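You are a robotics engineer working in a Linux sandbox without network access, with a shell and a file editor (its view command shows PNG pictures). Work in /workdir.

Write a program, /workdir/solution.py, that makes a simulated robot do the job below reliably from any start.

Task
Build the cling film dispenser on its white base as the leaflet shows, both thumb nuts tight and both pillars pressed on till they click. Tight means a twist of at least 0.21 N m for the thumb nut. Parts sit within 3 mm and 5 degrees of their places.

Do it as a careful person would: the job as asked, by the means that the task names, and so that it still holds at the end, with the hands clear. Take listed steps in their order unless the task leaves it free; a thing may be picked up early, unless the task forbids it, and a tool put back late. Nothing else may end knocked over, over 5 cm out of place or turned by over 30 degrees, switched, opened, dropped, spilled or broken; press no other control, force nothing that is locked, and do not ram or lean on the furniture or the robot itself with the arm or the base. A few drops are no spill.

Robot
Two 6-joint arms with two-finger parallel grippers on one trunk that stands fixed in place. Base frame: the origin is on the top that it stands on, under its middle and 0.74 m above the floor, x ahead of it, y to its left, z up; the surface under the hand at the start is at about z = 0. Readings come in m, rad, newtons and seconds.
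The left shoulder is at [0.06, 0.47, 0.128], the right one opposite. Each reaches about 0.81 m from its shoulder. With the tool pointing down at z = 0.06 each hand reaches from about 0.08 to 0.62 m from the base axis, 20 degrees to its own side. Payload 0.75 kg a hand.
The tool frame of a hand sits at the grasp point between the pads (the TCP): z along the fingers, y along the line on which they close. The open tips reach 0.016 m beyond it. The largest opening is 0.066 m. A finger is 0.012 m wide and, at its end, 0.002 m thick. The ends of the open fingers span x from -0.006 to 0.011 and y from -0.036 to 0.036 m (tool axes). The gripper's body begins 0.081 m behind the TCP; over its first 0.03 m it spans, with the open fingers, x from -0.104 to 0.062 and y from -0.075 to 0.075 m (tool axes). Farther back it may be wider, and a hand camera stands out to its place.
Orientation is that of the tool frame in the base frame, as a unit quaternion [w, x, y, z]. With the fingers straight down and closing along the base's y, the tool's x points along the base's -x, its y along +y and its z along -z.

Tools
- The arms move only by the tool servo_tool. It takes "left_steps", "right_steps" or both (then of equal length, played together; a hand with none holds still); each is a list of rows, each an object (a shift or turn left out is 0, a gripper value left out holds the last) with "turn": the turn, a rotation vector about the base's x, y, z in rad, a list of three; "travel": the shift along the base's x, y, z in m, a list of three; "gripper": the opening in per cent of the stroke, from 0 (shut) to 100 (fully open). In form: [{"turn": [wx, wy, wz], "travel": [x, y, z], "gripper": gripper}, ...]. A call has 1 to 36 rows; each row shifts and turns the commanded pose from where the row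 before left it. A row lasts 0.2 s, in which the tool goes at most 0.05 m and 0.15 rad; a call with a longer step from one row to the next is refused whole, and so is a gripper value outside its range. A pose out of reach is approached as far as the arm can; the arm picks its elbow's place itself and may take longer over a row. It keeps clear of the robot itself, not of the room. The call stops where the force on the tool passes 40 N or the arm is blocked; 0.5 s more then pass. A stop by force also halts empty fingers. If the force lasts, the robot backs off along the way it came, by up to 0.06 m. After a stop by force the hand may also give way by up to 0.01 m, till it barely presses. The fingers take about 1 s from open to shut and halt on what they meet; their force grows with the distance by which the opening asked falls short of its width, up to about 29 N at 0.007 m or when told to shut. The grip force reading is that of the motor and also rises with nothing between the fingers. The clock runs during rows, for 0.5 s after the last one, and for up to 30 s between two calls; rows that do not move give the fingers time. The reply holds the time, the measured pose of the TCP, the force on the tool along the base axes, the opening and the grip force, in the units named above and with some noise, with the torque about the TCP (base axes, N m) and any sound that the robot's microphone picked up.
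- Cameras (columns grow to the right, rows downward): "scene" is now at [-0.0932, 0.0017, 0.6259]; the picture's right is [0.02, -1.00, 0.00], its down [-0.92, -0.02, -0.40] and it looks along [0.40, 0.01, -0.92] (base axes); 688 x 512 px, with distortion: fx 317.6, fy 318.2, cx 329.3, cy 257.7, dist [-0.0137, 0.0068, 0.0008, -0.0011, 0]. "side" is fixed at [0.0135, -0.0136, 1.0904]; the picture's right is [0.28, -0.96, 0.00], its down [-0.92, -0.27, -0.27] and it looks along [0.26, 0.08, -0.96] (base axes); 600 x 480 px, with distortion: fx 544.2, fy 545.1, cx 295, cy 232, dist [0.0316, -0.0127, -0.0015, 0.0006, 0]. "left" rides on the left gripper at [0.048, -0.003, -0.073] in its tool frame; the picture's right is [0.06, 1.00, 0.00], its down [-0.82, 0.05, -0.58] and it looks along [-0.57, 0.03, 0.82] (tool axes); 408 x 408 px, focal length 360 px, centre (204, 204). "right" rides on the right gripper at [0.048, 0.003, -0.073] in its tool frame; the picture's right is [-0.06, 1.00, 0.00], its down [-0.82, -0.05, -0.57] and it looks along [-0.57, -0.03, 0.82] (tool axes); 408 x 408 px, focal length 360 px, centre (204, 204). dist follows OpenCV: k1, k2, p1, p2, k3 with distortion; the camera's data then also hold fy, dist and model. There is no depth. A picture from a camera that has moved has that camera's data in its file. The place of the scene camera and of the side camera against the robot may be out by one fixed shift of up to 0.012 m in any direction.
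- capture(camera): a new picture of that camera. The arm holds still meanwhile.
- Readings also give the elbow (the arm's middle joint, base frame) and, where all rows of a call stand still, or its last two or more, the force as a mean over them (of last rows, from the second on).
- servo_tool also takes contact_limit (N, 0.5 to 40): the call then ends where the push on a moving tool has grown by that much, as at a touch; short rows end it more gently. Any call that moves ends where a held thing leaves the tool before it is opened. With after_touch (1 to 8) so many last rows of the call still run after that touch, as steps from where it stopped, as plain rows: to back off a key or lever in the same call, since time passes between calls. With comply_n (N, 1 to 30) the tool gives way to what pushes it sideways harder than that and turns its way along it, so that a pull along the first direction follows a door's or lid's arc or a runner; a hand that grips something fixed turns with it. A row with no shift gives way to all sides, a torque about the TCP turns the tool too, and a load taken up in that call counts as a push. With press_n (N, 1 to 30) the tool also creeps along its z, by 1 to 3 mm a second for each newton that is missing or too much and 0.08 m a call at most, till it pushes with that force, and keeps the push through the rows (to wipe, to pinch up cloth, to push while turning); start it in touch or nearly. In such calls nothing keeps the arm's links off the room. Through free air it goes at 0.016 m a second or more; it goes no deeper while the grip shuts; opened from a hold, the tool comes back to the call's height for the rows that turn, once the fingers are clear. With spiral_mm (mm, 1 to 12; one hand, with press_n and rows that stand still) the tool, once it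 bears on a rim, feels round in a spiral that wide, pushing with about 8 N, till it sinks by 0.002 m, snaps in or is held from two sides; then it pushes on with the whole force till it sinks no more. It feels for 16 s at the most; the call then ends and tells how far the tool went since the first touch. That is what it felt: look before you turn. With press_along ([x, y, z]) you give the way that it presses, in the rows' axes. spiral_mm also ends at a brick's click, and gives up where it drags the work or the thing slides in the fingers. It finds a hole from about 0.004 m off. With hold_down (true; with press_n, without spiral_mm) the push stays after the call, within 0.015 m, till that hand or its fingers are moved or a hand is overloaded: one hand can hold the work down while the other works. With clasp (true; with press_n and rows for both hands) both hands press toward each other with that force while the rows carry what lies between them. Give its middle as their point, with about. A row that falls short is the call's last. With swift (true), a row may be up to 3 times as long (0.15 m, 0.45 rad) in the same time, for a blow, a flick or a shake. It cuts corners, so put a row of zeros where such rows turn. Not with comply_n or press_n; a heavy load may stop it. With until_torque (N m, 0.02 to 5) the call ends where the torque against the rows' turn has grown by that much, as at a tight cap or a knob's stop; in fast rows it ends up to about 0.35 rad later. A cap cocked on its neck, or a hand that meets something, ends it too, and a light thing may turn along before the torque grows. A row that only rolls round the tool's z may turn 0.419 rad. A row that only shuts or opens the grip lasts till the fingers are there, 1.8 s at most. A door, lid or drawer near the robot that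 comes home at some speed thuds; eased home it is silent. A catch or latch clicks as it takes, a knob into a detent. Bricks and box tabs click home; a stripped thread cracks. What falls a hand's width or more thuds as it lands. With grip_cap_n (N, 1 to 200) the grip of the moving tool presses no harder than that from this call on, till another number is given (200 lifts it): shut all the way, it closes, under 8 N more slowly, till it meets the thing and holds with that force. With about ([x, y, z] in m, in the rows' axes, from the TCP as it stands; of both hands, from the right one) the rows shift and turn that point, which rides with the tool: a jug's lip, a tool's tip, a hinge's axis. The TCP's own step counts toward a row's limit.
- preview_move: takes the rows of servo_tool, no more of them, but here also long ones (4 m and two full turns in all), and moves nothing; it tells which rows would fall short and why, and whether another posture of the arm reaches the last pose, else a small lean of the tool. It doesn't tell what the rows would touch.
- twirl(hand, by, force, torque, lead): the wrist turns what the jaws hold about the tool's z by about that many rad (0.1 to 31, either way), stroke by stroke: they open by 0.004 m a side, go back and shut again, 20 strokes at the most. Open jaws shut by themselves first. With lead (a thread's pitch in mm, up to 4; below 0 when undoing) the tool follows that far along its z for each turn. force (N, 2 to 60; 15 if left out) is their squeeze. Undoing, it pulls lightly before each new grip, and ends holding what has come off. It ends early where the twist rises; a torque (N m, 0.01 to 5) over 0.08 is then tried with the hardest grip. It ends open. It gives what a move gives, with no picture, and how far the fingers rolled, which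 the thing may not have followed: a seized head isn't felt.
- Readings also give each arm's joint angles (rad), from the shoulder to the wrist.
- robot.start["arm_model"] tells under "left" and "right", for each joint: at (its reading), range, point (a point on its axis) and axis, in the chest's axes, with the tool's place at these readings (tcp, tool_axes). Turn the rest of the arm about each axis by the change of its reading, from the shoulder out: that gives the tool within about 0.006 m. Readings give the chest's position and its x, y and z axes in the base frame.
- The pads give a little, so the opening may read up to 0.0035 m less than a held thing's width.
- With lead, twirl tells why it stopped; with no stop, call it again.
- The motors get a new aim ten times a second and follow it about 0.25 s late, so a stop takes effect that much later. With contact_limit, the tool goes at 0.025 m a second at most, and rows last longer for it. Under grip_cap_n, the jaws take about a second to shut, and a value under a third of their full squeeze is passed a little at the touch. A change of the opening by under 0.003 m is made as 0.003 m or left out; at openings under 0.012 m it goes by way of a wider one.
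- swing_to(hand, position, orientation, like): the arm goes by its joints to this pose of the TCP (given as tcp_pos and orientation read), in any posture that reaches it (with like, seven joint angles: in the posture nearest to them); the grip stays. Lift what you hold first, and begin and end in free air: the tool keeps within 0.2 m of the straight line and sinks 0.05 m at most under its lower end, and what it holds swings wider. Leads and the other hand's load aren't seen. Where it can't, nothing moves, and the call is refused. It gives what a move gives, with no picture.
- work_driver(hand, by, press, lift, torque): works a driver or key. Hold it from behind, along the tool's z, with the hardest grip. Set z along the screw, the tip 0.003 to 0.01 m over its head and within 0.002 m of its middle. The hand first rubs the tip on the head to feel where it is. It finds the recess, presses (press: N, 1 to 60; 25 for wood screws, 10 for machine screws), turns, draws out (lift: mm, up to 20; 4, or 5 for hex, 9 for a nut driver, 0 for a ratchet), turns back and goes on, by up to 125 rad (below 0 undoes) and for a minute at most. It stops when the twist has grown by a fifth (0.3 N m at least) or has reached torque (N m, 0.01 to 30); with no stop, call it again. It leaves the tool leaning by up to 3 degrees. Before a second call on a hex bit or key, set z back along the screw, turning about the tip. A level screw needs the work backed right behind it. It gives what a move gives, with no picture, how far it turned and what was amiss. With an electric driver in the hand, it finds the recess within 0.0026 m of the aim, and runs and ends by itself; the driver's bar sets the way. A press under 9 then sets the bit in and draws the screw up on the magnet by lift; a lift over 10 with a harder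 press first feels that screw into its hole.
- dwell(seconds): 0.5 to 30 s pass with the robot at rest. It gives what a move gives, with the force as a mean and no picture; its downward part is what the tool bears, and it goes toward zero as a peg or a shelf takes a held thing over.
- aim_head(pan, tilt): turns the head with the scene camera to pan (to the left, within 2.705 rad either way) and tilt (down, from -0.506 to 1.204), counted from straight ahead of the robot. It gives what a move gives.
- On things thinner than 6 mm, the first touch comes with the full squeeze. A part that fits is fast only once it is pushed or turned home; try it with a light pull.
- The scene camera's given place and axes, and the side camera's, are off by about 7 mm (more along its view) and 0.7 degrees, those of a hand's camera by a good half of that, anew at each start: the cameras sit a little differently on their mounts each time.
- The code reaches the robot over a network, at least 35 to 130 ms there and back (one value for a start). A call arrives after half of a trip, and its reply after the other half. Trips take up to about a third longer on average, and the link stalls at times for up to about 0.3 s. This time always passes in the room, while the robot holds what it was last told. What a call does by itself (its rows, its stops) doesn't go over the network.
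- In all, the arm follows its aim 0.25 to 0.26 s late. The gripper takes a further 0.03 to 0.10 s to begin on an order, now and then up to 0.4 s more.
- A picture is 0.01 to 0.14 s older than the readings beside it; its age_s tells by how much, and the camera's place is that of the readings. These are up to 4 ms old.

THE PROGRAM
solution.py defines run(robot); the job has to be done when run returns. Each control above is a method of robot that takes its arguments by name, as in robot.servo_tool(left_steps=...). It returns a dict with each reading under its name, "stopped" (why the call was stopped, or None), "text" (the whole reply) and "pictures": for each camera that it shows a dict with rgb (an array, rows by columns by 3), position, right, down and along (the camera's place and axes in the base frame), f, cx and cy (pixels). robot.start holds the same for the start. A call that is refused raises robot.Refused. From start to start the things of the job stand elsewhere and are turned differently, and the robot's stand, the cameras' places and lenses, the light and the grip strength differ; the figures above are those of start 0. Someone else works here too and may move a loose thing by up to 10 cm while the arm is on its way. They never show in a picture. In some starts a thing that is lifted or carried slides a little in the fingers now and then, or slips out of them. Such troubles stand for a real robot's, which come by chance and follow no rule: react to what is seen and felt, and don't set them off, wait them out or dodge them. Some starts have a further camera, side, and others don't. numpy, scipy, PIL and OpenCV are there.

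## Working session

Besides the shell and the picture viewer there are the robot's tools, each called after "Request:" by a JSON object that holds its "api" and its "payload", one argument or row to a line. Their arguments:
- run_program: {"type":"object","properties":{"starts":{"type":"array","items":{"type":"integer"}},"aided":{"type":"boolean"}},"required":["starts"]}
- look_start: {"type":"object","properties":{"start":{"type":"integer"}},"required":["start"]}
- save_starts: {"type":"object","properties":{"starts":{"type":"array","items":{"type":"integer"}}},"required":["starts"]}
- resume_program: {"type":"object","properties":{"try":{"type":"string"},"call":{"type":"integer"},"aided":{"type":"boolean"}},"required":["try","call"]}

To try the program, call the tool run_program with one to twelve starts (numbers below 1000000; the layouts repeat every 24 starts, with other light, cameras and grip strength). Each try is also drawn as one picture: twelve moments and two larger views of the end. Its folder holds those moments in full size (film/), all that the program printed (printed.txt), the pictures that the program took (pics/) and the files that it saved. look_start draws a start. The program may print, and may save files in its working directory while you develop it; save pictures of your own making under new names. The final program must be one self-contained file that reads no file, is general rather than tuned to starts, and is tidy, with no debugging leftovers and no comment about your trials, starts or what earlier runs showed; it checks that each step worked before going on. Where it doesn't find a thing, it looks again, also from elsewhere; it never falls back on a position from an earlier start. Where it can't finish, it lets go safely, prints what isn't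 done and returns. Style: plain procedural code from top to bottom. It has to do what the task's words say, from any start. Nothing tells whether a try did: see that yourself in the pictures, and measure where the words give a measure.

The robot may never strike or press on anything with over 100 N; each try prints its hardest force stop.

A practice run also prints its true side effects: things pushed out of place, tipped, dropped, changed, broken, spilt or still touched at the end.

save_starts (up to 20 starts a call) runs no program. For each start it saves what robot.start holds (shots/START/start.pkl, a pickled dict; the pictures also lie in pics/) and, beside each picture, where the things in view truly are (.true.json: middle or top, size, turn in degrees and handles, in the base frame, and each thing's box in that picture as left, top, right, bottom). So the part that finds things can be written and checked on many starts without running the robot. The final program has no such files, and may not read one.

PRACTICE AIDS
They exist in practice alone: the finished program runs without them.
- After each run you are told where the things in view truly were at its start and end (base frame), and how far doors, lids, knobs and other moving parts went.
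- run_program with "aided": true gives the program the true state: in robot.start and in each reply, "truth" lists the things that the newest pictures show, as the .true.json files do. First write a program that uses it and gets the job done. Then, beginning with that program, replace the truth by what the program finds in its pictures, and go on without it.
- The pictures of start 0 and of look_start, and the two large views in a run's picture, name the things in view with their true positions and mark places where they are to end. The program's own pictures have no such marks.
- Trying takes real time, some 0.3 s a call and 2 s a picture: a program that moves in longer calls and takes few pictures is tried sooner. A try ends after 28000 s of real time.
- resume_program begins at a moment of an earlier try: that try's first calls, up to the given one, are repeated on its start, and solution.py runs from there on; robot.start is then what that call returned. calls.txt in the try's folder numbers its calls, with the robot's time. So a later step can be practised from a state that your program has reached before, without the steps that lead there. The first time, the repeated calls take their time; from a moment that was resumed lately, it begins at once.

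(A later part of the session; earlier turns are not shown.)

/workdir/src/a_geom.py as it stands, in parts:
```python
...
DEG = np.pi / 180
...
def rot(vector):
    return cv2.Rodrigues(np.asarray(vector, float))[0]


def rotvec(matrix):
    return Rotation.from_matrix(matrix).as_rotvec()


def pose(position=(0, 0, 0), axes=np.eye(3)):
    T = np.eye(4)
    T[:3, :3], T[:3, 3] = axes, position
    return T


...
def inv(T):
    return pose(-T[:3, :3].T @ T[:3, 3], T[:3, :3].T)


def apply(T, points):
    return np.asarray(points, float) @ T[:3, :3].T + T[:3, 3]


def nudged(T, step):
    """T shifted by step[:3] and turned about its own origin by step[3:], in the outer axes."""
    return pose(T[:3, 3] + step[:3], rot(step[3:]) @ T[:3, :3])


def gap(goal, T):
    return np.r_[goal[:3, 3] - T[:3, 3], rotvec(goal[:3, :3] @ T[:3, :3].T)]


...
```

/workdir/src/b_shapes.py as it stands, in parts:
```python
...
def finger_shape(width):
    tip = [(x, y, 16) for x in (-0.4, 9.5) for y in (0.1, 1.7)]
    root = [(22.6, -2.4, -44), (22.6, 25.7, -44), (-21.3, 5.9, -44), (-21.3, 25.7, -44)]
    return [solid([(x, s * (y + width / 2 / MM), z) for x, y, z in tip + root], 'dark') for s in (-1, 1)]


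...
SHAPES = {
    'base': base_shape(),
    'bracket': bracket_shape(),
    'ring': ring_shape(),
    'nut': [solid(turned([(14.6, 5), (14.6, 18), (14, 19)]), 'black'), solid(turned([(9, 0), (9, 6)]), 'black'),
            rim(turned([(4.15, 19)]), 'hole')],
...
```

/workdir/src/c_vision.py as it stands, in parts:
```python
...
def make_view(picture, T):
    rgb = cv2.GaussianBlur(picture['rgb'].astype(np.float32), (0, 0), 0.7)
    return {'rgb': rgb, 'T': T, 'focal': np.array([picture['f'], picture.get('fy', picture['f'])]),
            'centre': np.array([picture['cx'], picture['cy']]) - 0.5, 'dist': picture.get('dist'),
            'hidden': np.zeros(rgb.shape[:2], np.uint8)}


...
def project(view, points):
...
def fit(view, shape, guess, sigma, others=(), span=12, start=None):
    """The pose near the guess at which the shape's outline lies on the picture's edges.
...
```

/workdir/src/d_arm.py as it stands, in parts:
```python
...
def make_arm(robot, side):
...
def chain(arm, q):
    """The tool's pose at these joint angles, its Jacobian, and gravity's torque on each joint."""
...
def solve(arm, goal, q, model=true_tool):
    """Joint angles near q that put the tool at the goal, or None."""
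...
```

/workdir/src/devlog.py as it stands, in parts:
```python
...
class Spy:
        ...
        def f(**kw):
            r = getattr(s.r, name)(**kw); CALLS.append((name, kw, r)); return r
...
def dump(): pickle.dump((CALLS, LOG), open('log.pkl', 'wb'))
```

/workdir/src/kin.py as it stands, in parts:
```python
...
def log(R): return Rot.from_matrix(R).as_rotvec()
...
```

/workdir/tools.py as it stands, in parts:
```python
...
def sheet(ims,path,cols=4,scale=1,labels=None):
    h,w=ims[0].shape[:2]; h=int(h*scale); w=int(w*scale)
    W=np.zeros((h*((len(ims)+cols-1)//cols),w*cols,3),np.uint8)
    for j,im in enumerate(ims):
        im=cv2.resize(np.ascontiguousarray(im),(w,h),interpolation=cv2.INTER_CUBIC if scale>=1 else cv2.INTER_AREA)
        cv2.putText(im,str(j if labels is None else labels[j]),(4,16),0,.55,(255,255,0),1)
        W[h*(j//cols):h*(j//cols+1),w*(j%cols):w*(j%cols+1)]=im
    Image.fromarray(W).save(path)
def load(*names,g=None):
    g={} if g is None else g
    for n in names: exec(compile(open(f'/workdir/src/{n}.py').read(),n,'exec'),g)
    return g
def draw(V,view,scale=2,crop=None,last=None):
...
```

View /workdir/start0/pics/000_scene.png

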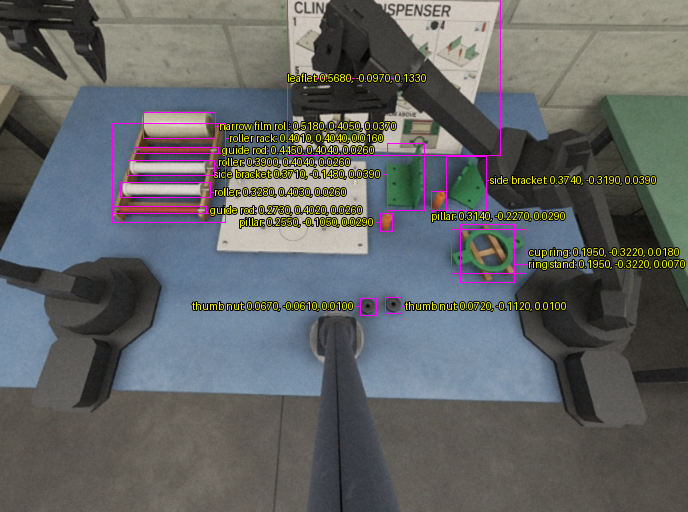

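```bash
cd /workdir && cat tools.py an6.py an7.py && ls runs/009_start0 && head -20 runs/009_start0/printed.txt && cat runs/009_start0/calls.txt | head -8; python -c "
import pickle
C,L=pickle.load(open('runs/009_start0/log.pkl','rb'))
import pprint
s=C[0][2]
pprint.pprint(s['arm_model']['right'])
print(s.keys())
print(C[5][2]['text'])
"
```

```text
import sys,pickle,cv2,numpy as np; sys.path.insert(0,'/workdir/src')
from PIL import Image
def caps(run):
    L=pickle.load(open(f'/workdir/runs/{run}/log.pkl','rb')); out=[]; last=L[0][2]
    for name,kw,r,x in L[1:]:
        if name=='capture': out.append(dict(cam=kw['camera'],pic=r['pictures'][kw['camera']],tag=x['tag'],r=last,truth=r.get('truth'),cmd=x['cmd']))
        elif 'left_tcp_pos' in r: last=r
    return L,out
def sheet(ims,path,cols=4,scale=1,labels=None):
    h,w=ims[0].shape[:2]; h=int(h*scale); w=int(w*scale)
    W=np.zeros((h*((len(ims)+cols-1)//cols),w*cols,3),np.uint8)
    for j,im in enumerate(ims):
        im=cv2.resize(np.ascontiguousarray(im),(w,h),interpolation=cv2.INTER_CUBIC if scale>=1 else cv2.INTER_AREA)
        cv2.putText(im,str(j if labels is None else labels[j]),(4,16),0,.55,(255,255,0),1)
        W[h*(j//cols):h*(j//cols+1),w*(j%cols):w*(j%cols+1)]=im
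    Image.fromarray(W).save(path)
def load(*names,g=None):
    g={} if g is None else g
    for n in names: exec(compile(open(f'/workdir/src/{n}.py').read(),n,'exec'),g)
    return g
def draw(V,view,scale=2,crop=None,last=None):
    im=cv2.resize(np.clip(view['rgb'],0,255).astype(np.uint8),None,fx=scale,fy=scale,interpolation=cv2.INTER_CUBIC)
    cs,_=cv2.findContours(cv2.resize(view['hidden'],None,fx=scale,fy=scale,interpolation=0),cv2.RETR_LIST,cv2.CHAIN_APPROX_NONE)
    cv2.drawContours(im,cs,-1,(255,0,255),1)
    for L in (last or ([view['last']] if 'last' in view else [])):
        points, normals, colours, edges, clear, miss, T=L
        px=V['project'](view,V['apply'](T,points))
        for p,c,m in zip(px,clear,miss):
            col=(0,255,255) if (c>.3 and abs(m)<1.3) else (255,0,0)
            cv2.circle(im,tuple(int(round(v*8)) for v in ((p+.5)*scale-.5)),8,col,-1,cv2.LINE_AA,3)
    return im
def darkmask(rgb):
    m=(cv2.GaussianBlur(rgb,(0,0),1).max(-1)<62).astype(np.uint8)
    return m
from tools import *
V=load('a_geom','c_vision'); globals().update(V)
np.set_printoptions(linewidth=200,suppress=True,precision=2)
from kin import quatR
L,C=caps('006_start0')
F=dict(a=6,t=2,y0=0,b=28,b2=28,y1=0,y1b=0,y2=30)
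def fingers(F,w):
    out=[]
    for s in (-1,1):
        pts=[(x,F['y0']+y,16) for x in (-F['a'],F['a']) for y in (0,F['t'])]+[(F['b'],F['y1'],-40),(F['b'],F['y2'],-40),(-F['b2'],F['y1b'],-40),(-F['b2'],F['y2'],-40)]
        out.append(solid([(x,s*(y+w*500),z) for x,y,z in pts],'dark'))
    return out
items=[];mount={}
for h in ('right','left'):
    st=L[0][2]; m=st['arm_model'][h]
    Tt=pose(np.array(m['tcp'])+[0,0,.128],np.array(m['tool_axes']).T)
    mount[h]=inv(Tt)@stated_pose(st['pictures'][h]); print(h,mount[h][:3].round(4).tolist())
    for c in C:
        if c['cam']==h and c['tag'] in ('g100','g75','g50','g35','g20'):
            items.append((h,c['r'][h+'_width'],make_view(c['pic'],mount[h]))); print(c['tag'],c['r'][h+'_width'],end='; ')
T={h:np.eye(4) for h in mount}; free=list(F)
for it in range(14):
    n=len(free); H=np.zeros((n+12,)*2); b=np.zeros(n+12); al=[]
    for h,w,v in items:
        sh=fingers(F,w); pts,nr,col=outline(v,sh,T[h]); tags=v['tags']; px=project(v,apply(T[h],pts))
        sp=max(3,int(40*.7**it)); off,cl=find_edges(v,px,nr,col,sp); ms=off
        def P(sh): return np.array([sh[int(p)]['points'][int(a)]*(1-s)+sh[int(p)]['points'][int(b_)]*s for p,a,b_,s in tags])
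        J=np.zeros((len(ms),n+12)); o=n+6*(h=='left')
        for j,f in enumerate(free): J[:,j]=np.sum((project(v,apply(T[h],P(fingers({**F,f:F[f]+.05},w))))-px)*nr,1)/.05
        for j in range(6): J[:,o+j]=np.sum((project(v,apply(nudged(T[h],1e-5*np.eye(6)[j]),pts))-px)*nr,1)/1e-5
        wt=cl**2/(1+(ms/(sp*.4))**2)**2; H+=J.T@(J*wt[:,None]); b+=J.T@(wt*ms); al+=list(ms)
        v['last']=(pts,nr,col,px,cl,ms,T[h])
    pr=np.r_[np.ones(n)/25,np.tile([1/.003**2]*3+[1/.005**2]*3,2)]; H+=np.diag(pr)
    b+=pr*np.r_[np.zeros(n),gap(np.eye(4),T['right']),gap(np.eye(4),T['left'])]
    x=np.linalg.solve(H,b)
    for j,f in enumerate(free): F[f]+=x[j]
    T['right']=nudged(T['right'],x[n:n+6]); T['left']=nudged(T['left'],x[n+6:])
print({k:round(float(v),2) for k,v in F.items()},np.median(np.abs(al)))
for h in T: g=gap(T[h],np.eye(4)); print(h,g[:3]*1000,np.degrees(g[3:]))
sheet([draw(V,items[i][2],1) for i in (0,2,4,8)],'v/a.png')
from tools import *
V=load('a_geom','c_vision'); globals().update(V)
np.set_printoptions(linewidth=200,suppress=True,precision=2)
from kin import quatR,Arm,IDX
L,C=caps('005_start0')
for h in ('right','left'):
    a=Arm(L[0][2],h); X=[]
    for c in C:
        if c['cam']==h:
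            p,R=a.fk(np.array(c['r'][h+'_joint angles'])[IDX]); M=inv(pose(c['r'][h+'_tcp_pos'],R))@stated_pose(c['pic']); X.append(np.r_[M[:3,3]*1000,np.degrees(rotvec(M[:3,:3]))])
    print(h,np.mean(X,0),np.std(X,0))
F={'a': 4.95, 't': 1.64, 'y0': 0.08, 'b': 17.2, 'b2': 24.41, 'y1': -2.27, 'y1b': 5.51, 'y2': 24.14}
def fingers(F,w):
    out=[]
    for s in (-1,1):
        pts=[(x,F['y0']+y,16) for x in (-F['a'],F['a']) for y in (0,F['t'])]+[(F['b'],F['y1'],-40),(F['b'],F['y2'],-40),(-F['b2'],F['y1b'],-40),(-F['b2'],F['y2'],-40)]
        out.append(solid([(x+5,s*(y+w*500),z) for x,y,z in pts],'dark'))
    return out
for h in ('right','left'):
    X=[];Y=[]
    for i in range(24):
        st=pickle.load(open(f'shots/{i}/start.pkl','rb')); m=st['arm_model'][h]
        Tt=pose(st[h+'_tcp_pos'],np.array(m['tool_axes']).T); M=inv(Tt)@stated_pose(st['pictures'][h]); Y.append(np.r_[M[:3,3]*1000,np.degrees(rotvec(M[:3,:3]))])
        v=make_view(st['pictures'][h],M)
        T,q,_=fit(v,fingers(F,st[h+'_width']),np.eye(4),[.003]*3+[.006]*3,span=30)
        g=gap(T,np.eye(4)); X.append(np.r_[g[:3]*1000,np.degrees(g[3:]),q])
    X=np.array(X); print(h,'stated',np.mean(Y,0),np.std(Y,0)); print('true-stated',X.mean(0),X.std(0),np.median(X,0)); print(X[:,0]); print(X[:,6])
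calls.txt
film
film.png
log.pkl
pics
printed.txt
solution.py
[315.6  89.    2. ] 0.8537549407114624
left [ 0.5 -0.  -2.1] [ 0.1  0.3 -0.3] True 1 [-0.   0.2 -1.1] [ 1.5  6.   1.2 -0.5  0.1  1.9] [ 0.2  1.8  0.   0.  -0.6 -0.5]
left [ 1.4 -0.   2.1] [-0.4 -0.4  0. ] True 7 [ 0.4 -0.1  0.3] [ 0.7  5.9  1.2 -4.6  1.1 -0.8] [ 0.9 -3.8  0.   0.   0.9  1.8]
left [-0.4 -1.2  1. ] [-0.5 -0.2 -0. ] True 1 [0.1 0.2 0.1] [ 1.1  2.4  1.2 -1.7 -2.7 -1.2] [ 0.4 -3.7  0.   0.   0.6  2. ]
left [-0.7 -0.2 -0.9] [ 0.2  0.6 -0.2] True 4 [-0.1 -0.2  0.1] [ 1.   6.5 -0.8  1.7  1.2 -3.4] [-1.5 -3.6  0.   0.   0.2  2.8]
left [ 1.7 -1.2  0.9] [-0.3 -0.4  0.3] True 1 [ 0.1 -0.1  0.3] [ 1.3  7.3 -2.9 -3.4 -2.   1.5] [-1.5 -3.6  0.   0.2  0.3  2.1]
left [ 0.2 -2.3 -2.6] [0.1 0.2 0. ] True 3 [ 0.2  0.2 -0.1] [ 1.  11.3 -7.  -0.3  1.5  2.5] [-0.9 -3.9 -2.7 -0.8 -1.5  1.2]
left [-0.   1.2 -0. ] [ 0.4 -0.1 -0. ] True 2 [0.1 0.4 0.4] [ 1.5 10.5 -6.  -2.1  4.7  2.7] [-0.8 -4.2 -2.7 -0.8 -1.8  1.2]
left [ 0.2 -0.5  2. ] [-0.2 -0.2  0.1] True 2 [ 0.3 -0.1 -1. ] [ 1.5  6.8 -7.7 -2.4  3.5  2. ] [-1.1 -3.3 -2.7 -0.8 -0.1 -1.2]
left [ 0.1  0.6 -2.2] [ 0.2 -0.   0. ] True 6 [-0.3 -0.4 -0.8] [ 0.2  8.2 -4.3 -2.4  1.   1.9] [-0.6 -4.8 -2.7 -0.8  1.  -0. ]
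left [0.  1.1 0.6] [-0.   0.1 -0. ] True 4 [-0.1  0.2  0.3] [-1.1  4.2 -3.  -0.1  5.3 -1.1] [-0.4 -3.9 -2.7 -0.8  2.8  0.6]
left [ 1.4 -1.9 -0.1] [-0.2 -0.2  0.1] True 1 [ 0.1 -0.5  0.4] [-1.   7.4 -5.6 -0.5  0.2  0.4] [-0.4 -4.2 -2.7 -0.8  3.   0.6]
left [-0.1 -0.3 -0.6] [ 0.3  0.2 -0.2] True 0 [-0.1 -0.3 -0.6] [ 0.4 10.9 -8.2 -1.7  3.6  0.3] [-0.4 -4.2 -2.7 -0.8  3.   0.6]
left [-1.1  0.3  0.1] [ 0.1 -0.1 -0.1] True 2 [-0.   0.3  0.2] [ 1.6  6.8 -6.  -5.1  4.2  2.7] [-0.1 -2.7 -2.7 -0.8  3.   1.9]
left [ 0.1 -0.5 -1.1] [-0.1  0.3 -0.2] True 1 [ 0.3 -0.   0.7] [ 0.2  9.8 -7.8 -2.2  5.2 -1.2] [-0.7 -3.1 -2.7 -0.8  3.   1.9]
left [-0.2  0.4 -2.4] [0.  0.3 0. ] True 1 [ 0.  -0.1 -0.5] [-0.9 13.9 -3.5  0.5  1.9 -2.2] [-0.7 -0.5 -2.7 -0.8  3.   1.9]
left [-0.7  0.5  2.6] [-0.3 -0.1 -0.2] True 3 [-0.2  0.3  0.1] [-2.2  9.1 -2.7  1.2  3.4 -4. ] [ 0.1 -1.5 -3.  -0.4  0.9  1.2]
left [-0.1 -0.   0.8] [ 0.  -0.1  0. ] True 0 [-0.1 -0.   0.8] [-1.6  8.4 -3.3  0.4  4.9 -3.2] [ 0.1 -1.5 -3.  -0.4  0.9  1.2]
left [-1.  -0.7 -0.9] [ 0.1  0.1 -0.1] True 1 [ 0.3 -0.1  0.2] [ 0.6  9.4 -2.6  0.5  4.5 -2.8] [ 0.  -1.6 -3.  -0.4  0.9  1.2]
left [ 0.4 -0.4 -1.1] [-0.1  0.1  0.4] True 2 [0.2 0.2 0.2] [-0.8 10.7 -1.1  3.4  2.1 -0. ] [-0.6 -1.1 -3.  -0.4  0.3 -0.1]
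1 1.2 s swing_to
2 3.7 s swing_to
3 3.8 s capture
4 7.7 s servo_tool
5 11.3 s servo_tool
6 12.5 s servo_tool
7 12.6 s capture
8 19.2 s servo_tool
{'at': [1.11858, 0.76096, 0.0, 0.4187, 0.00175, 1.97659, 1.11317],
 'axis': [[0.0, 0.0, 1.0],
          [-0.8995, 0.4369, 0.0],
          [0.0, 0.0, 0.0],
          [-0.8995, 0.4369, 0.0],
          [0.4039, 0.8316, 0.3812],
          [-0.8998, 0.4363, 0.0017],
          [-0.0079, -0.0125, -0.9999]],
 'point': [[0.06, -0.47, -0.048],
           [0.06, -0.47, 0.0],
           [0.06, -0.47, 0.0],
           [0.1692, -0.2451, 0.1762],
           [0.25, -0.0788, 0.2525],
           [0.2904, 0.0044, 0.2906],
           [0.2896, 0.0031, 0.1858]],
 'range': [[-3.05433, 3.05433],
           [-1.81514, 1.22173],
           [0.0, 0.0],
           [0.03491, 3.10669],
           [-3.05433, 3.05433],
           [-1.8326, 2.19911],
           [-3.05433, 3.05433]],
 'slides': [False, False, False, False, False, False, False],
 'tcp': [0.2889, 0.0019, 0.0909],
 'tool_axes': [[-1.0, -0.0054, 0.0072],
               [-0.0055, 0.9999, -0.0124],
               [-0.0071, -0.0125, -0.9999]]}
dict_keys(['stopped', 'text', 'time', 'left_tcp_pos', 'left_orientation', 'left_wrist_force', 'left_moment', 'left_width', 'left_gripper_force', 'left_joint angles', 'left_elbow', 'right_tcp_pos', 'right_orientation', 'right_wrist_force', 'right_moment', 'right_width', 'right_gripper_force', 'right_joint angles', 'right_elbow', 'chest position', 'chest axes', 'head pan, tilt', 'pictures', 'arm_model'])
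time: 11.3
left_tcp_pos: [0.3737, 0.2962, 0.143]
left_orientation: [-0.196, 0.577, 0.793, 0.018]
left_wrist_force: [1.1, -0.1, -1.8]
left_moment: [-0.08, -0.04, -0.01]
left_width: 0.0661
left_gripper_force: 0.1
left_joint angles: [0.545, 0.29, 0.0, 1.52, -0.07, 1.723, -0.712]
left_elbow: [0.1819, 0.3961, 0.3979]
right_tcp_pos: [0.3004, -0.4694, 0.2455]
right_orientation: [-0.011, 0.002, 1.0, 0.001]
right_wrist_force: [3.6, -0.3, 1.2]
right_moment: [0.0, 0.07, 0.0]
right_width: 0.0661
right_gripper_force: 0.1
right_joint angles: [0.0, -0.377, 0.0, 1.894, 0.002, 1.646, 0.003]
right_elbow: [0.0052, -0.4699, 0.429]
left joints allow a turn about the tool's z of: [2.269, -3.665]
chest position: [0.0002, 0.0001, 0.128]
chest axes: [[1.0, 0.0, 0.0], [0.0, 1.0, 0.0], [0.0, 0.0, 1.0]]
head pan, tilt: [0.024, 1.161]
```

```bash
cd /workdir && cat > an8.py <<'EOF'
from tools import *
V=load('a_geom','b_shapes','c_vision','d_arm'); globals().update(V)
np.set_printoptions(linewidth=200,suppress=True,precision=2)
class R: pass
def mask(view,shape,grow=5):
    for p in shape:
        px=project(view,p['points'])
        cv2.fillConvexPoly(view['hidden'],cv2.convexHull(np.clip(px,-3000,3000).astype(np.int32)),1)
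    view['hidden']=cv2.dilate(view['hidden'],np.ones((2*grow+1,)*2,np.uint8))
out={}
for k in range(3):
    C,L=pickle.load(open(f'runs/009_start{k}/log.pkl','rb'))
    r=R(); r.start=C[0][2]; B=L[0][1] if L[0][0]=='base' else [l for l in L if l[0]=='base'][0][1]
    for s in ('left','right'):
        a=make_arm(r,s); pics=[(C[l[2]][2]['pictures'][s],l[3]) for l in L if l[0]=='pic' and l[1]==s]
        G=[]
        for p,q in pics[:34:3]:
            v=make_view(p,a['mount']); T,sh,_=fit(v,finger_shape(.0661),np.eye(4),[.003]*3+[.006]*3,span=30); G.append(np.r_[gap(T,np.eye(4)),sh])
        G=np.array(G); g=np.median(G,0); print(k,s,'finger',g[:3]*1000,g[3:6]/DEG,g[6],'sd',G.std(0)[:3]*1000,G.std(0)[3:6]/DEG)
        F=nudged(np.eye(4),g[:6]); mount=inv(F)@a['mount']
        res=[];ims=[];prev=np.eye(4)
        for p,q in pics:
            v=make_view(p,mount); mask(v,finger_shape(.0661)); Tt=chain(a,q)[0]; v['T']=Tt@mount
            cands=[]
            for d in [(0,0),(.012,0),(-.012,0),(0,.012),(0,-.012)]:
                g0=nudged(B,np.r_[d,0,0,0,0])
                T,sh,info=fit(v,SHAPES['base'],B,[.03]*3+[.06]*3,span=30,start=g0); cands.append((sh,T,info,v['last']))
            if res:
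                T,sh,info=fit(v,SHAPES['base'],B,[.03]*3+[.06]*3,span=20,start=res[-1]['T']); cands.append((sh,T,info,v['last']))
            sh,T,info,v['last']=max(cands,key=lambda c:c[0])
            sd=np.sqrt(np.diag(np.linalg.inv(info+1e-3*np.eye(6))))
            res.append(dict(q=q,T=T,info=info,sh=sh,cam=v['T'],pic=p)); ims.append(draw(V,v,1))
            if k==0: print('  ',round(sh,2),gap(T,B)[:3]*1000,gap(T,B)[3:]/DEG,sd[:3]*1000,sd[3:]/DEG)
        print('  shares',np.array([x['sh'] for x in res]))
        a.pop('robot'); out[k,s]=dict(arm=a,mount=mount,B=B,res=res)
        if k==0: sheet(ims[:12],f'v/{s}.png',cols=4)
pickle.dump(out,open('pnp9.pkl','wb'))
EOF
time python an8.py
```

```text
0 left finger [ 0.22 -3.15  1.78] [-0.19  0.39  0.61] 0.9808279506752788 sd [0.01 0.02 0.03] [0.02 0.02 0.02]
   0.64 [-0.02 12.43 12.78] [0.67 0.74 2.65] [0.19 0.21 0.47] [0.41 0.31 0.09]
   0.94 [-4.06 24.91  2.84] [1.18 0.76 2.95] [0.22 0.11 0.33] [0.15 0.08 0.07]
   0.96 [-3.69 20.31  4.4 ] [0.63 1.76 2.48] [0.08 0.16 0.21] [0.07 0.12 0.04]
   0.96 [-4.62 20.16  7.14] [0.69 1.57 2.57] [0.2  0.09 0.42] [0.12 0.16 0.07]
   0.97 [-3.07 22.96  3.78] [0.8  1.33 2.74] [0.1  0.24 0.59] [0.12 0.3  0.07]
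   0.94 [-3.06 22.39  3.88] [0.68 1.4  2.76] [0.11 0.23 0.61] [0.12 0.33 0.07]
   0.96 [-3.1  22.58  4.07] [0.7  1.35 2.75] [0.11 0.23 0.59] [0.13 0.3  0.07]
   0.96 [-3.24 22.42  3.96] [0.72 1.39 2.74] [0.11 0.23 0.59] [0.12 0.3  0.07]
   0.96 [-2.77 23.25  3.67] [0.81 1.32 2.76] [0.1  0.23 0.59] [0.12 0.31 0.06]
   0.89 [-5.86 15.6  10.61] [0.86 1.26 2.4 ] [0.13 0.2  0.26] [0.09 0.17 0.08]
   0.96 [-2.09 25.73  8.5 ] [ 0.92 -0.18  2.96] [0.1  0.1  0.17] [0.13 0.09 0.07]
   0.85 [-2.39 14.76  9.76] [0.15 1.6  2.78] [0.09 0.1  0.16] [0.06 0.09 0.04]
   0.95 [-4.27 21.99  4.77] [1.   1.15 2.89] [0.12 0.07 0.17] [0.09 0.08 0.05]
   0.94 [-3.73 25.17  0.68] [1.39 1.47 2.63] [0.15 0.16 0.19] [0.07 0.07 0.04]
   0.93 [-6.18 20.78  2.99] [1.09 1.63 2.66] [0.16 0.09 0.36] [0.18 0.11 0.06]
   0.95 [-5.81 17.47  8.92] [1.17 1.05 2.28] [0.26 0.12 0.67] [0.25 0.22 0.07]
   0.92 [-0.77 21.24  4.17] [0.44 1.44 2.93] [0.13 0.09 0.13] [0.05 0.07 0.05]
   0.89 [-4.44 13.77 11.86] [0.66 1.5  2.64] [0.28 0.12 0.89] [0.19 0.34 0.1 ]
   0.92 [-7.78 17.14 11.84] [1.57 0.85 2.05] [0.12 0.24 0.28] [0.12 0.1  0.08]
   0.93 [-7.68 16.88 11.7 ] [1.49 0.85 2.1 ] [0.12 0.25 0.3 ] [0.12 0.1  0.08]
   0.95 [-7.96 17.01 11.84] [1.54 0.86 1.98] [0.12 0.23 0.26] [0.11 0.1  0.08]
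   0.93 [-7.99 17.01 11.83] [1.49 0.85 2.04] [0.12 0.24 0.28] [0.12 0.1  0.08]
   0.93 [-7.98 16.8  11.88] [1.56 0.87 2.05] [0.12 0.21 0.23] [0.11 0.1  0.08]
   0.96 [-5.99 25.11  4.59] [1.6  0.85 2.6 ] [0.12 0.1  0.22] [0.08 0.08 0.05]
   0.93 [-6.58 16.85  9.  ] [0.98 0.25 2.13] [0.83 0.67 0.59] [0.26 0.23 0.35]
   0.94 [-5.67 15.7   9.26] [0.96 1.37 2.31] [0.3  0.1  0.33] [0.17 0.21 0.08]
   0.95 [-8.08 20.44 11.93] [1.74 0.79 1.88] [0.06 0.16 0.39] [0.14 0.27 0.06]
   0.93 [-4.1  24.46  6.81] [1.18 0.19 3.13] [0.11 0.09 0.19] [0.08 0.08 0.05]
   0.84 [-4.84 11.53 12.37] [-0.2  1.8  2.4] [0.11 0.13 0.23] [0.09 0.13 0.05]
   0.91 [-3.69 14.58 11.43] [0.7  1.5  2.62] [0.09 0.19 0.18] [0.06 0.07 0.04]
   0.93 [-2.95 18.59  7.43] [0.62 1.35 2.56] [0.11 0.1  0.29] [0.08 0.17 0.05]
   0.96 [-9.75 15.6   9.59] [0.68 1.73 1.95] [0.17 0.2  0.54] [0.24 0.25 0.1 ]
   0.95 [-7.07 18.46  6.94] [1.12 1.62 2.68] [0.27 0.24 0.78] [0.12 0.27 0.1 ]
   0.89 [-5.01 18.61  7.21] [0.78 1.47 2.62] [0.13 0.09 0.25] [0.08 0.12 0.06]
  shares [0.64 0.94 0.96 0.96 0.97 0.94 0.96 0.96 0.96 0.89 0.96 0.85 0.95 0.94 0.93 0.95 0.92 0.89 0.92 0.93 0.95 0.93 0.93 0.96 0.93 0.94 0.95 0.93 0.84 0.91 0.93 0.96 0.95 0.89]
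0 right finger [0.89 1.63 1.2 ] [-0.25  0.4   0.05] 0.962962962962963 sd [0.36 0.37 1.13] [0.07 0.11 0.14]
   0.74 [ 6.14 19.01 18.66] [ 1.99 -1.04 -2.42] [0.16 0.47 0.26] [0.09 0.09 0.06]
   0.94 [-5.68 16.28 14.17] [ 1.81 -0.26 -1.92] [0.09 0.11 0.16] [0.08 0.13 0.06]
   0.86 [-10.92  20.38  14.26] [ 2.28  0.24 -1.23] [0.09 0.13 0.24] [0.08 0.12 0.05]
   0.9 [ 0.3  17.46 16.79] [ 2.02 -0.74 -2.38] [0.17 0.19 0.26] [0.06 0.11 0.06]
   0.88 [-7.6  22.36 15.66] [ 2.27 -0.45 -1.35] [0.12 0.15 0.21] [0.06 0.14 0.05]
   0.89 [-7.9  22.54 15.25] [ 2.26 -0.5  -1.22] [0.13 0.14 0.23] [0.06 0.15 0.05]
   0.79 [-7.96 22.52 15.5 ] [ 2.27 -0.4  -1.32] [0.12 0.16 0.23] [0.06 0.14 0.06]
   0.88 [-8.   22.93 15.31] [ 2.27 -0.43 -1.34] [0.14 0.18 0.24] [0.06 0.15 0.06]
   0.83 [-8.3  22.1  15.28] [ 2.25 -0.38 -1.26] [0.12 0.14 0.22] [0.06 0.14 0.05]
   0.92 [-13.17  18.37   8.35] [ 2.07  0.19 -0.9 ] [0.06 0.09 0.13] [0.06 0.06 0.04]
   0.91 [-16.25  18.79  11.08] [ 2.11  0.97 -0.53] [0.12 0.18 0.2 ] [0.06 0.09 0.05]
   0.95 [-16.23  21.56   7.68] [ 1.9   0.85 -0.15] [0.08 0.11 0.17] [0.1  0.1  0.05]
   0.81 [-2.88 19.79 19.85] [ 2.52 -0.91 -1.53] [0.35 0.22 0.45] [0.19 0.3  0.16]
   0.9 [-9.71 18.5  11.41] [ 1.94 -0.17 -1.52] [0.15 0.09 0.46] [0.26 0.15 0.06]
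   0.9 [-3.86 20.86 14.15] [ 1.86 -0.73 -0.67] [0.1  0.06 0.18] [0.09 0.12 0.05]
   0.85 [-11.25  20.2   14.95] [ 2.08  0.16 -1.14] [0.1  0.21 0.33] [0.1  0.1  0.05]
   0.95 [-4.46 19.43 16.26] [ 2.38 -0.67 -1.6 ] [0.34 0.29 0.66] [0.13 0.21 0.09]
   0.9 [-5.64 20.75 15.96] [ 2.39 -0.61 -1.49] [0.32 0.24 0.77] [0.11 0.27 0.07]
   0.98 [-11.86  17.48   9.48] [ 2.26  0.11 -1.16] [0.06 0.09 0.12] [0.1  0.07 0.04]
   0.95 [-11.98  17.5    9.79] [ 2.09  0.05 -1.22] [0.06 0.09 0.13] [0.08 0.07 0.04]
   0.97 [-12.18  17.45   8.97] [ 2.12  0.1  -1.11] [0.06 0.09 0.12] [0.09 0.07 0.04]
   0.96 [-12.    17.59   9.44] [ 2.25  0.14 -1.18] [0.06 0.08 0.12] [0.1  0.07 0.04]
   0.95 [-12.22  17.48   9.45] [ 2.05  0.11 -1.19] [0.06 0.08 0.12] [0.07 0.07 0.04]
   0.94 [-9.75 21.53 12.07] [ 2.25 -0.21 -1.38] [0.18 0.1  0.62] [0.21 0.2  0.07]
   0.93 [-10.08  25.19  13.07] [ 2.11 -0.31 -0.86] [0.14 0.12 0.45] [0.21 0.11 0.05]
   0.92 [ 1.71 21.3  13.67] [ 1.29 -1.38 -2.69] [0.9  0.49 2.5 ] [0.46 0.64 0.18]
   0.9 [-7.99 17.39 14.24] [ 2.51 -1.5  -1.28] [0.12 0.06 0.36] [0.12 0.25 0.04]
   0.92 [-9.82 20.14 16.81] [ 2.45  0.41 -1.2 ] [0.09 0.16 0.22] [0.07 0.12 0.05]
   0.89 [-1.18 18.96 20.41] [ 2.47 -0.09 -1.73] [0.13 0.31 0.26] [0.06 0.13 0.08]
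   0.84 [ 0.94 19.87 22.79] [ 2.39 -0.87 -1.81] [0.14 0.37 0.2 ] [0.08 0.09 0.07]
   0.94 [-10.32  21.62  17.54] [ 1.96  0.58 -1.41] [0.58 0.09 1.56] [0.32 0.46 0.09]
   0.97 [-8.14 20.96 13.94] [ 2.38 -0.52 -1.18] [0.17 0.12 0.25] [0.15 0.13 0.08]
   0.89 [-7.51 16.51 14.79] [ 2.32  0.   -1.7 ] [0.13 0.08 0.16] [0.07 0.08 0.06]
   0.88 [-3.01 20.06 16.34] [ 2.19 -0.62 -1.43] [0.08 0.11 0.17] [0.07 0.07 0.04]
  shares [0.74 0.94 0.86 0.9  0.88 0.89 0.79 0.88 0.83 0.92 0.91 0.95 0.81 0.9  0.9  0.85 0.95 0.9  0.98 0.95 0.97 0.96 0.95 0.94 0.93 0.92 0.9  0.92 0.89 0.84 0.94 0.97 0.89 0.88]
1 left finger [ 5.85  5.08 -2.29] [-0.05  0.53 -0.18] 0.9763779527559056 sd [0.25 0.22 0.84] [0.07 0.16 0.09]
  shares [0.96 0.94 0.89 0.94 0.93 0.91 0.93 0.92 0.92 0.9  0.94 0.92 0.91 0.95 0.92 0.95 0.95 0.95 0.95 0.96 0.97 0.96 0.98 0.87 0.97 0.97 0.93 0.96 0.96 0.94 0.99 0.95 0.97 0.93]
1 right finger [ 2.2   0.24 -2.33] [-0.18  0.45  0.04] 0.9776948590381427 sd [0.01 0.04 0.03] [0.04 0.02 0.05]
  shares [0.96 0.89 0.96 0.97 0.94 0.96 0.95 0.96 0.95 0.94 0.96 0.9  0.96 0.9  0.87 0.78 0.96 0.82 0.93 0.93 0.92 0.93 0.93 0.89 0.87 0.9  0.97 0.92 0.91 0.4  0.95 0.98 0.93 0.89]
2 left finger [-0.61  1.77 -1.57] [0.05 0.29 0.33] 0.9927536231884058 sd [0.01 0.04 0.04] [0.02 0.02 0.04]
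  shares [0.96 0.79 0.93 0.93 0.93 0.96 0.93 0.96 0.93 0.94 0.9  0.96 0.92 0.8  0.95 0.9  0.94 0.92 0.97 0.96 0.98 0.95 0.97 0.92 0.92 0.77 0.96 0.95 0.85 0.93 0.95 0.95 0.89 0.91]
2 right finger [ 2.43  1.4  -0.59] [-0.58  0.37 -0.12] 0.9738805970149254 sd [0.01 0.02 0.04] [0.03 0.02 0.02]
  shares [0.95 0.87 0.95 0.95 0.9  0.91 0.92 0.88 0.92 0.89 0.94 0.94 0.86 0.87 0.94 0.95 0.92 0.98 0.89 0.88 0.91 0.91 0.92 0.94 0.95 0.93 0.9  0.92 0.93 0.93 0.91 0.91 0.91 0.93]
real	0m55.928s
user	0m55.414s
sys	0m0.460s
```

```bash
cd /workdir && cat > an9.py <<'EOF'
from tools import *
V=load('a_geom','b_shapes','c_vision','d_arm'); globals().update(V)
np.set_printoptions(linewidth=220,suppress=True,precision=2)
D=pickle.load(open('pnp9.pkl','rb'))
def frames(a,q):
    T=np.eye(4); ax=[];pt=[]
    for j in range(6):
        ax.append(T[:3,:3]@a['axes'][j]); pt.append(apply(T,a['points'][j]))
        R=rot(a['axes'][j]*(q[j]-a['at'][j])); T=T@pose(a['points'][j]-R@a['points'][j],R)
    return np.array(ax),np.array(pt),T@a['tool']
def tw(axis,point,c): return np.r_[np.cross(axis,c-point),axis]
def cols(a,q,c):
    ax,pt,T=frames(a,q); load=chain(a,q)[2]; J=[tw(ax[j],pt[j],c) for j in range(6)]; G={}
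    G['off']=([J[j] for j in (1,2,3,4)],.04)
    G['mount']=([np.r_[T[:3,k],0,0,0]*.1 for k in range(3)]+[tw(T[:3,k],T[:3,3],c) for k in range(3)],.05)
    G['flex']=([J[j]*load[j] for j in (1,2)],.01)
    G['flexw']=([J[j]*load[j] for j in (3,4)],.03)
    G['scale']=([J[j]*q[j] for j in range(6)],.02)
    G['sin']=([J[j]*f(q[j]) for j in range(6) for f in (np.sin,np.cos)],.02)
    G['len']=([np.r_[pt[2]-pt[1],0,0,0],np.r_[pt[4]-pt[2],0,0,0]],.01)
    G['lash']=([J[j]*np.tanh(load[j]/.05) for j in (3,4)],.01)
    G['tilt']=([tw(np.cross(ax[j],ax[j-1] if j not in(2,) else (pt[2]-pt[1])/.3),pt[j],c) for j in range(1,6)]+[tw((pt[2]-pt[1])/.3,pt[2],c)],.01)
    return G,T
def go(key,groups,show=False):
    d=D[key]; a=d['arm']; B=d['B']; rows=[]
    for x in d['res']:
        if x['sh']<.83: continue
        G,T=cols(a,x['q'],x['T'][:3,3]); A=np.c_[np.eye(6),-np.array(sum([G[g][0] for g in groups],[])).T]
        sig=np.r_[np.ones(6),sum([[G[g][1]]*len(G[g][0]) for g in groups],[])]
        cov=np.linalg.inv(x['info']*4)+np.diag([.0003]*3+[.0015]*3)**2
        Jp=np.eye(6); Jp[:3,3:]=np.cross(np.eye(3),T[:3,3]+T[:3,2]*.03-x['T'][:3,3]).T
        rows.append((A,gap(x['T'],B),np.linalg.inv(cov),Jp,T))
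    H=sum(A.T@W@A for A,r,W,_,_ in rows)+np.diag(1/sig**2); p=np.linalg.solve(H,sum(A.T@W@r for A,r,W,_,_ in rows))
    E=np.array([r-A@p for A,r,W,_,_ in rows]); chi=np.mean([e@w[2]@e for e,w in zip(E,rows)])
    Et=np.array([w[3]@e for e,w in zip(E,rows)])
    print(key,'+'.join(groups),'chi %.1f'%chi,'base',E.std(0)[:3]*1000,E.std(0)[3:]/DEG,'tcp',Et.std(0)[:3]*1000)
    if show:
        i=6; sd=np.sqrt(np.diag(np.linalg.inv(H))); print('   B',(B[:3,3]+p[:3])*1000,(p[3:6]+rotvec(B[:3,:3]))/DEG)
        for g in groups: n=len(G[g][0]); print('  ',g,p[i:i+n]*1000,'+-',sd[i:i+n]*1000); i+=n
    return Et
if __name__=='__main__':
  for key in D:
    go(key,['off','mount'],True)
    for g in ('flex','flexw','scale','sin','len','lash','tilt'): go(key,['off','mount',g])
    go(key,['off','mount','flex','flexw','scale','len','lash','tilt'],True)
EOF
python an9.py
```

```text
(0, 'left') off+mount chi 6.6 base [0.37 0.27 0.52] [0.13 0.12 0.1 ] tcp [0.36 0.3  0.6 ]
   B [318.57 102.55  11.01] [ 0.14 -0.36  0.46]
   off [ -0.87  -3.87 -21.43 -25.78] +- [1.77 1.26 0.44 1.22]
   mount [-13.93  -5.41  11.96   1.01   2.55  29.07] +- [0.8  0.95 2.7  0.35 0.41 0.78]
(0, 'left') off+mount+flex chi 6.5 base [0.37 0.26 0.51] [0.12 0.12 0.1 ] tcp [0.37 0.3  0.61]
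(0, 'left') off+mount+flexw chi 6.4 base [0.37 0.26 0.51] [0.12 0.13 0.1 ] tcp [0.36 0.29 0.61]
(0, 'left') off+mount+scale chi 6.2 base [0.38 0.24 0.51] [0.12 0.12 0.09] tcp [0.38 0.28 0.61]
(0, 'left') off+mount+sin chi 6.0 base [0.38 0.22 0.5 ] [0.12 0.12 0.09] tcp [0.38 0.26 0.6 ]
(0, 'left') off+mount+len chi 6.5 base [0.38 0.25 0.52] [0.13 0.12 0.1 ] tcp [0.38 0.28 0.6 ]
(0, 'left') off+mount+lash chi 6.5 base [0.37 0.27 0.52] [0.12 0.12 0.1 ] tcp [0.36 0.3  0.61]
(0, 'left') off+mount+tilt chi 6.0 base [0.32 0.25 0.49] [0.13 0.12 0.09] tcp [0.3  0.3  0.57]
(0, 'left') off+mount+flex+flexw+scale+len+lash+tilt chi 5.6 base [0.32 0.25 0.48] [0.12 0.12 0.09] tcp [0.31 0.29 0.56]
   B [319.04 102.53  13.44] [ 0.13 -0.43  0.59]
   off [ -3.29   4.74 -20.38 -21.16] +- [ 7.71 13.15  1.23  5.05]
   mount [-12.6   -4.16   4.04   1.38   2.73  29.96] +- [1.18 1.09 7.77 0.44 0.58 1.54]
   flex [0.01 0.01] +- [1.09 1.76]
   flexw [11.18 -6.39] +- [15.42  6.6 ]
   scale [-1.05 -2.91 -4.38  8.64 -2.98  0.24] +- [ 2.    6.37  3.59 11.38  3.6   0.35]
   len [3.04 1.23] +- [3.13 2.97]
   lash [-0.1   0.33] +- [0.55 0.48]
   tilt [-2.46 -1.93 -1.38 -0.33 -0.92  0.05] +- [1.93 1.13 1.98 1.92 1.88 1.36]
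(0, 'right') off+mount chi 15.7 base [0.6  0.62 1.06] [0.16 0.31 0.13] tcp [0.6  0.66 1.12]
   B [308.1   97.97   9.91] [-0.37 -0.44 -0.39]
   off [  1.03  -2.88 -25.47  36.21] +- [1.98 1.11 0.42 0.96]
   mount [-14.92  -1.52   4.69  -0.74   2.06 -15.71] +- [1.43 1.22 3.61 0.49 0.59 0.84]
(0, 'right') off+mount+flex chi 14.6 base [0.58 0.56 1.03] [0.15 0.31 0.13] tcp [0.59 0.63 1.12]
(0, 'right') off+mount+flexw chi 15.7 base [0.6  0.62 1.05] [0.16 0.31 0.13] tcp [0.59 0.66 1.11]
(0, 'right') off+mount+scale chi 14.4 base [0.54 0.5  1.07] [0.16 0.31 0.14] tcp [0.56 0.54 1.15]
(0, 'right') off+mount+sin chi 11.4 base [0.48 0.42 1.05] [0.17 0.31 0.11] tcp [0.49 0.55 1.13]
(0, 'right') off+mount+len chi 15.4 base [0.58 0.62 1.04] [0.16 0.31 0.13] tcp [0.59 0.65 1.08]
(0, 'right') off+mount+lash chi 15.6 base [0.6  0.61 1.04] [0.16 0.31 0.13] tcp [0.57 0.66 1.11]
(0, 'right') off+mount+tilt chi 14.9 base [0.55 0.59 1.07] [0.15 0.3  0.13] tcp [0.55 0.63 1.13]
(0, 'right') off+mount+flex+flexw+scale+len+lash+tilt chi 10.7 base [0.49 0.39 1.05] [0.16 0.3  0.13] tcp [0.53 0.5  1.1 ]
   B [304.99  95.27   5.54] [-0.51 -0.31 -0.27]
   off [ 13.82 -14.62 -27.99  10.63] +- [ 6.08 11.21  1.05  4.08]
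   mount [-12.71  -0.02   5.5   -0.34   2.29 -15.99] +- [1.77 1.41 8.64 0.59 0.79 1.5 ]
   flex [-1.21 -1.77] +- [0.62 1.58]
   flexw [-15.05  16.23] +- [13.23  5.66]
   scale [  1.8   16.92  12.94 -13.04  17.2    0.33] +- [2.06 4.57 2.64 9.57 2.48 0.46]
   len [ -5.51 -10.98] +- [2.69 2.76]
   lash [0.68 0.57] +- [0.4  0.52]
   tilt [ 2.21 -1.57 -1.05  2.18  2.25  1.79] +- [1.45 0.98 1.54 1.66 1.64 1.18]
(1, 'left') off+mount chi 8.4 base [0.34 0.29 0.53] [0.24 0.21 0.11] tcp [0.25 0.52 0.61]
   B [309.58 -55.66  13.34] [-0.08 -0.43 -0.59]
   off [ -3.53  -9.75  37.27 -14.94] +- [2.96 1.27 0.59 1.18]
   mount [-11.06  -0.59   9.23   2.8    1.24  21.72] +- [0.97 1.02 3.61 0.4  0.47 0.88]
(1, 'left') off+mount+flex chi 8.3 base [0.35 0.29 0.51] [0.23 0.2  0.11] tcp [0.26 0.48 0.62]
(1, 'left') off+mount+flexw chi 8.0 base [0.33 0.29 0.53] [0.23 0.19 0.11] tcp [0.24 0.49 0.59]
(1, 'left') off+mount+scale chi 7.7 base [0.33 0.31 0.55] [0.22 0.19 0.1 ] tcp [0.26 0.46 0.6 ]
(1, 'left') off+mount+sin chi 7.0 base [0.31 0.27 0.56] [0.21 0.18 0.1 ] tcp [0.26 0.47 0.6 ]
(1, 'left') off+mount+len chi 8.4 base [0.34 0.28 0.54] [0.25 0.21 0.11] tcp [0.25 0.55 0.59]
(1, 'left') off+mount+lash chi 8.3 base [0.34 0.28 0.53] [0.24 0.2  0.11] tcp [0.24 0.49 0.6 ]
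(1, 'left') off+mount+tilt chi 7.0 base [0.32 0.29 0.47] [0.25 0.16 0.1 ] tcp [0.29 0.47 0.57]
(1, 'left') off+mount+flex+flexw+scale+len+lash+tilt chi 5.9 base [0.31 0.28 0.49] [0.2  0.15 0.09] tcp [0.28 0.45 0.56]
   B [304.73 -54.89  14.63] [-0.05 -0.49 -0.84]
   off [-16.25  13.14  37.6  -16.07] +- [7.23 9.24 1.07 4.74]
   mount [-10.77  -1.49   4.22   3.51   0.88  23.56] +- [1.17 1.2  7.95 0.53 0.6  1.44]
   flex [ 0.03 -1.67] +- [0.63 1.29]
   flexw [-3.15  0.12] +- [16.25  7.04]
   scale [ 5.54  3.72 -2.2  -4.55  0.76  0.75] +- [ 2.63  4.12  2.95 11.84  2.92  0.4 ]
   len [-3.69  1.89] +- [2.88 2.93]
   lash [-0.31  0.28] +- [0.51 0.63]
   tilt [-3.78 -1.23 -3.5   1.38  0.4  -2.84] +- [1.88 1.22 2.02 2.11 1.8  1.34]
(1, 'right') off+mount chi 14.1 base [0.57 0.51 0.93] [0.24 0.15 0.09] tcp [0.53 0.38 1.27]
   B [304.36 -40.78  10.71] [-0.18 -0.15  1.19]
   off [  2.86 -10.91  70.61  -6.47] +- [1.94 1.18 0.36 1.08]
   mount [-10.9   -0.13  -1.21  -1.73   4.52  21.11] +- [1.07 1.11 2.7  0.41 0.58 0.73]
(1, 'right') off+mount+flex chi 13.5 base [0.57 0.52 0.88] [0.25 0.16 0.09] tcp [0.51 0.4  1.23]
(1, 'right') off+mount+flexw chi 13.7 base [0.58 0.51 0.91] [0.24 0.14 0.09] tcp [0.54 0.37 1.25]
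(1, 'right') off+mount+scale chi 13.5 base [0.56 0.48 0.91] [0.24 0.15 0.09] tcp [0.51 0.36 1.23]
(1, 'right') off+mount+sin chi 12.6 base [0.55 0.47 0.87] [0.23 0.15 0.09] tcp [0.5  0.4  1.19]
(1, 'right') off+mount+len chi 12.7 base [0.57 0.43 0.92] [0.24 0.14 0.09] tcp [0.52 0.35 1.24]
(1, 'right') off+mount+lash chi 13.8 base [0.58 0.52 0.92] [0.24 0.14 0.09] tcp [0.54 0.39 1.25]
(1, 'right') off+mount+tilt chi 13.6 base [0.58 0.51 0.94] [0.24 0.14 0.08] tcp [0.52 0.39 1.27]
(1, 'right') off+mount+flex+flexw+scale+len+lash+tilt chi 10.4 base [0.53 0.4  0.78] [0.23 0.14 0.08] tcp [0.5  0.33 1.09]
   B [303.38 -40.12  14.49] [-0.13 -0.1   1.31]
   off [37.46 39.44 69.31 12.06] +- [ 9.1  15.23  1.17  4.31]
   mount [-10.83   0.08  -9.77  -2.43   4.77  18.92] +- [1.35 1.29 6.35 0.48 0.63 1.61]
   flex [-6.94 -0.48] +- [1.35 1.83]
   flexw [  7.92 -18.9 ] +- [16.19  6.41]
   scale [  1.01  33.11 -19.99   7.2  -15.39   0.11] +- [ 1.88  8.69  4.24 11.27  3.62  0.45]
   len [9.18 8.72] +- [3.86 3.45]
   lash [-0.29  0.74] +- [0.52 0.56]
   tilt [ 1.02  1.34 -1.06  1.71 -0.43  1.8 ] +- [1.58 1.   1.77 1.69 1.67 2.  ]
(2, 'left') off+mount chi 12.4 base [0.47 0.42 0.65] [0.15 0.29 0.09] tcp [0.7  0.49 0.7 ]
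   B [309.26  48.26  10.03] [-0.15  0.05 -0.17]
   off [ 2.66  0.88  8.12 -7.72] +- [2.07 1.24 0.46 1.05]
   mount [  -9.3     1.87   11.37    2.07    2.02 -111.53] +- [0.85 0.94 2.87 0.41 0.4  0.84]
(2, 'left') off+mount+flex chi 11.6 base [0.38 0.41 0.61] [0.16 0.29 0.09] tcp [0.59 0.51 0.7 ]
(2, 'left') off+mount+flexw chi 11.6 base [0.47 0.42 0.63] [0.16 0.27 0.09] tcp [0.72 0.49 0.66]
(2, 'left') off+mount+scale chi 10.6 base [0.33 0.38 0.61] [0.15 0.27 0.11] tcp [0.55 0.47 0.68]
(2, 'left') off+mount+sin chi 10.4 base [0.34 0.37 0.61] [0.15 0.27 0.1 ] tcp [0.56 0.48 0.71]
(2, 'left') off+mount+len chi 11.6 base [0.39 0.37 0.66] [0.15 0.29 0.09] tcp [0.61 0.45 0.74]
(2, 'left') off+mount+lash chi 12.3 base [0.47 0.44 0.63] [0.15 0.29 0.09] tcp [0.7  0.51 0.68]
(2, 'left') off+mount+tilt chi 11.0 base [0.42 0.37 0.63] [0.15 0.28 0.09] tcp [0.61 0.48 0.64]
(2, 'left') off+mount+flex+flexw+scale+len+lash+tilt chi 7.7 base [0.28 0.28 0.59] [0.16 0.24 0.09] tcp [0.52 0.43 0.55]
   B [309.46  46.78  15.44] [ 0.01 -0.02 -0.21]
   off [10.56 17.68  8.45 11.94] +- [ 9.16 13.3   1.37  5.53]
   mount [ -10.33    2.58   -4.08    1.86    1.27 -107.75] +- [1.01 1.02 7.35 0.44 0.52 1.67]
   flex [-0.94 -0.28] +- [1.34 1.72]
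   flexw [-34.64 -27.72] +- [14.71  6.96]
   scale [  1.03  -6.1   -9.57  -6.36 -12.96  -0.08] +- [ 1.86  7.82  4.15 10.52  4.26  0.31]
   len [12.71  1.77] +- [3.92 3.35]
   lash [ 2.32 -0.17] +- [0.59 0.64]
   tilt [-3.51 -1.71 -1.17  3.45  0.07 -1.31] +- [1.75 1.01 1.75 1.85 1.8  1.59]
(2, 'right') off+mount chi 16.1 base [0.66 0.56 0.82] [0.17 0.24 0.15] tcp [0.47 0.58 1.12]
   B [308.53  44.61  10.41] [ 0.28  0.68 -0.72]
   off [  9.95   7.62 -53.37  24.52] +- [2.03 0.88 0.45 0.91]
   mount [-10.48  -0.55  -3.03   0.1    0.88  55.74] +- [0.81 1.09 2.49 0.39 0.45 0.69]
(2, 'right') off+mount+flex chi 15.4 base [0.61 0.57 0.85] [0.17 0.24 0.14] tcp [0.4  0.59 1.09]
(2, 'right') off+mount+flexw chi 15.8 base [0.64 0.56 0.81] [0.17 0.24 0.15] tcp [0.46 0.58 1.12]
(2, 'right') off+mount+scale chi 13.1 base [0.46 0.53 0.82] [0.16 0.24 0.11] tcp [0.31 0.5  1.06]
(2, 'right') off+mount+sin chi 11.2 base [0.46 0.43 0.81] [0.16 0.24 0.1 ] tcp [0.29 0.43 1.03]
(2, 'right') off+mount+len chi 15.5 base [0.64 0.59 0.8 ] [0.16 0.24 0.14] tcp [0.42 0.61 1.08]
(2, 'right') off+mount+lash chi 15.9 base [0.66 0.55 0.81] [0.17 0.24 0.15] tcp [0.47 0.57 1.12]
(2, 'right') off+mount+tilt chi 13.4 base [0.6  0.53 0.67] [0.17 0.23 0.13] tcp [0.38 0.55 0.93]
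(2, 'right') off+mount+flex+flexw+scale+len+lash+tilt chi 9.5 base [0.39 0.44 0.65] [0.15 0.24 0.09] tcp [0.26 0.41 0.86]
   B [306.68  44.51   9.11] [-0.02  0.5  -0.71]
   off [  5.45  32.79 -50.75   7.94] +- [ 5.32 10.71  1.15  4.65]
   mount [-11.82  -0.48   9.75  -0.03   1.43  54.27] +- [1.42 1.25 5.22 0.47 0.61 1.56]
   flex [-0.18 -3.64] +- [0.53 1.79]
   flexw [-27.06  24.63] +- [14.43  4.94]
   scale [  5.1    4.86   0.17 -21.07  11.65   1.83] +- [ 2.02  3.25  2.4  10.82  2.83  0.4 ]
   len [2.2  2.67] +- [2.53 2.51]
   lash [ 0.04 -0.01] +- [0.48 0.36]
   tilt [-3.76  3.11 -3.78  0.28 -5.62 -0.41] +- [1.61 1.1  1.4  1.77 1.68 1.42]
```

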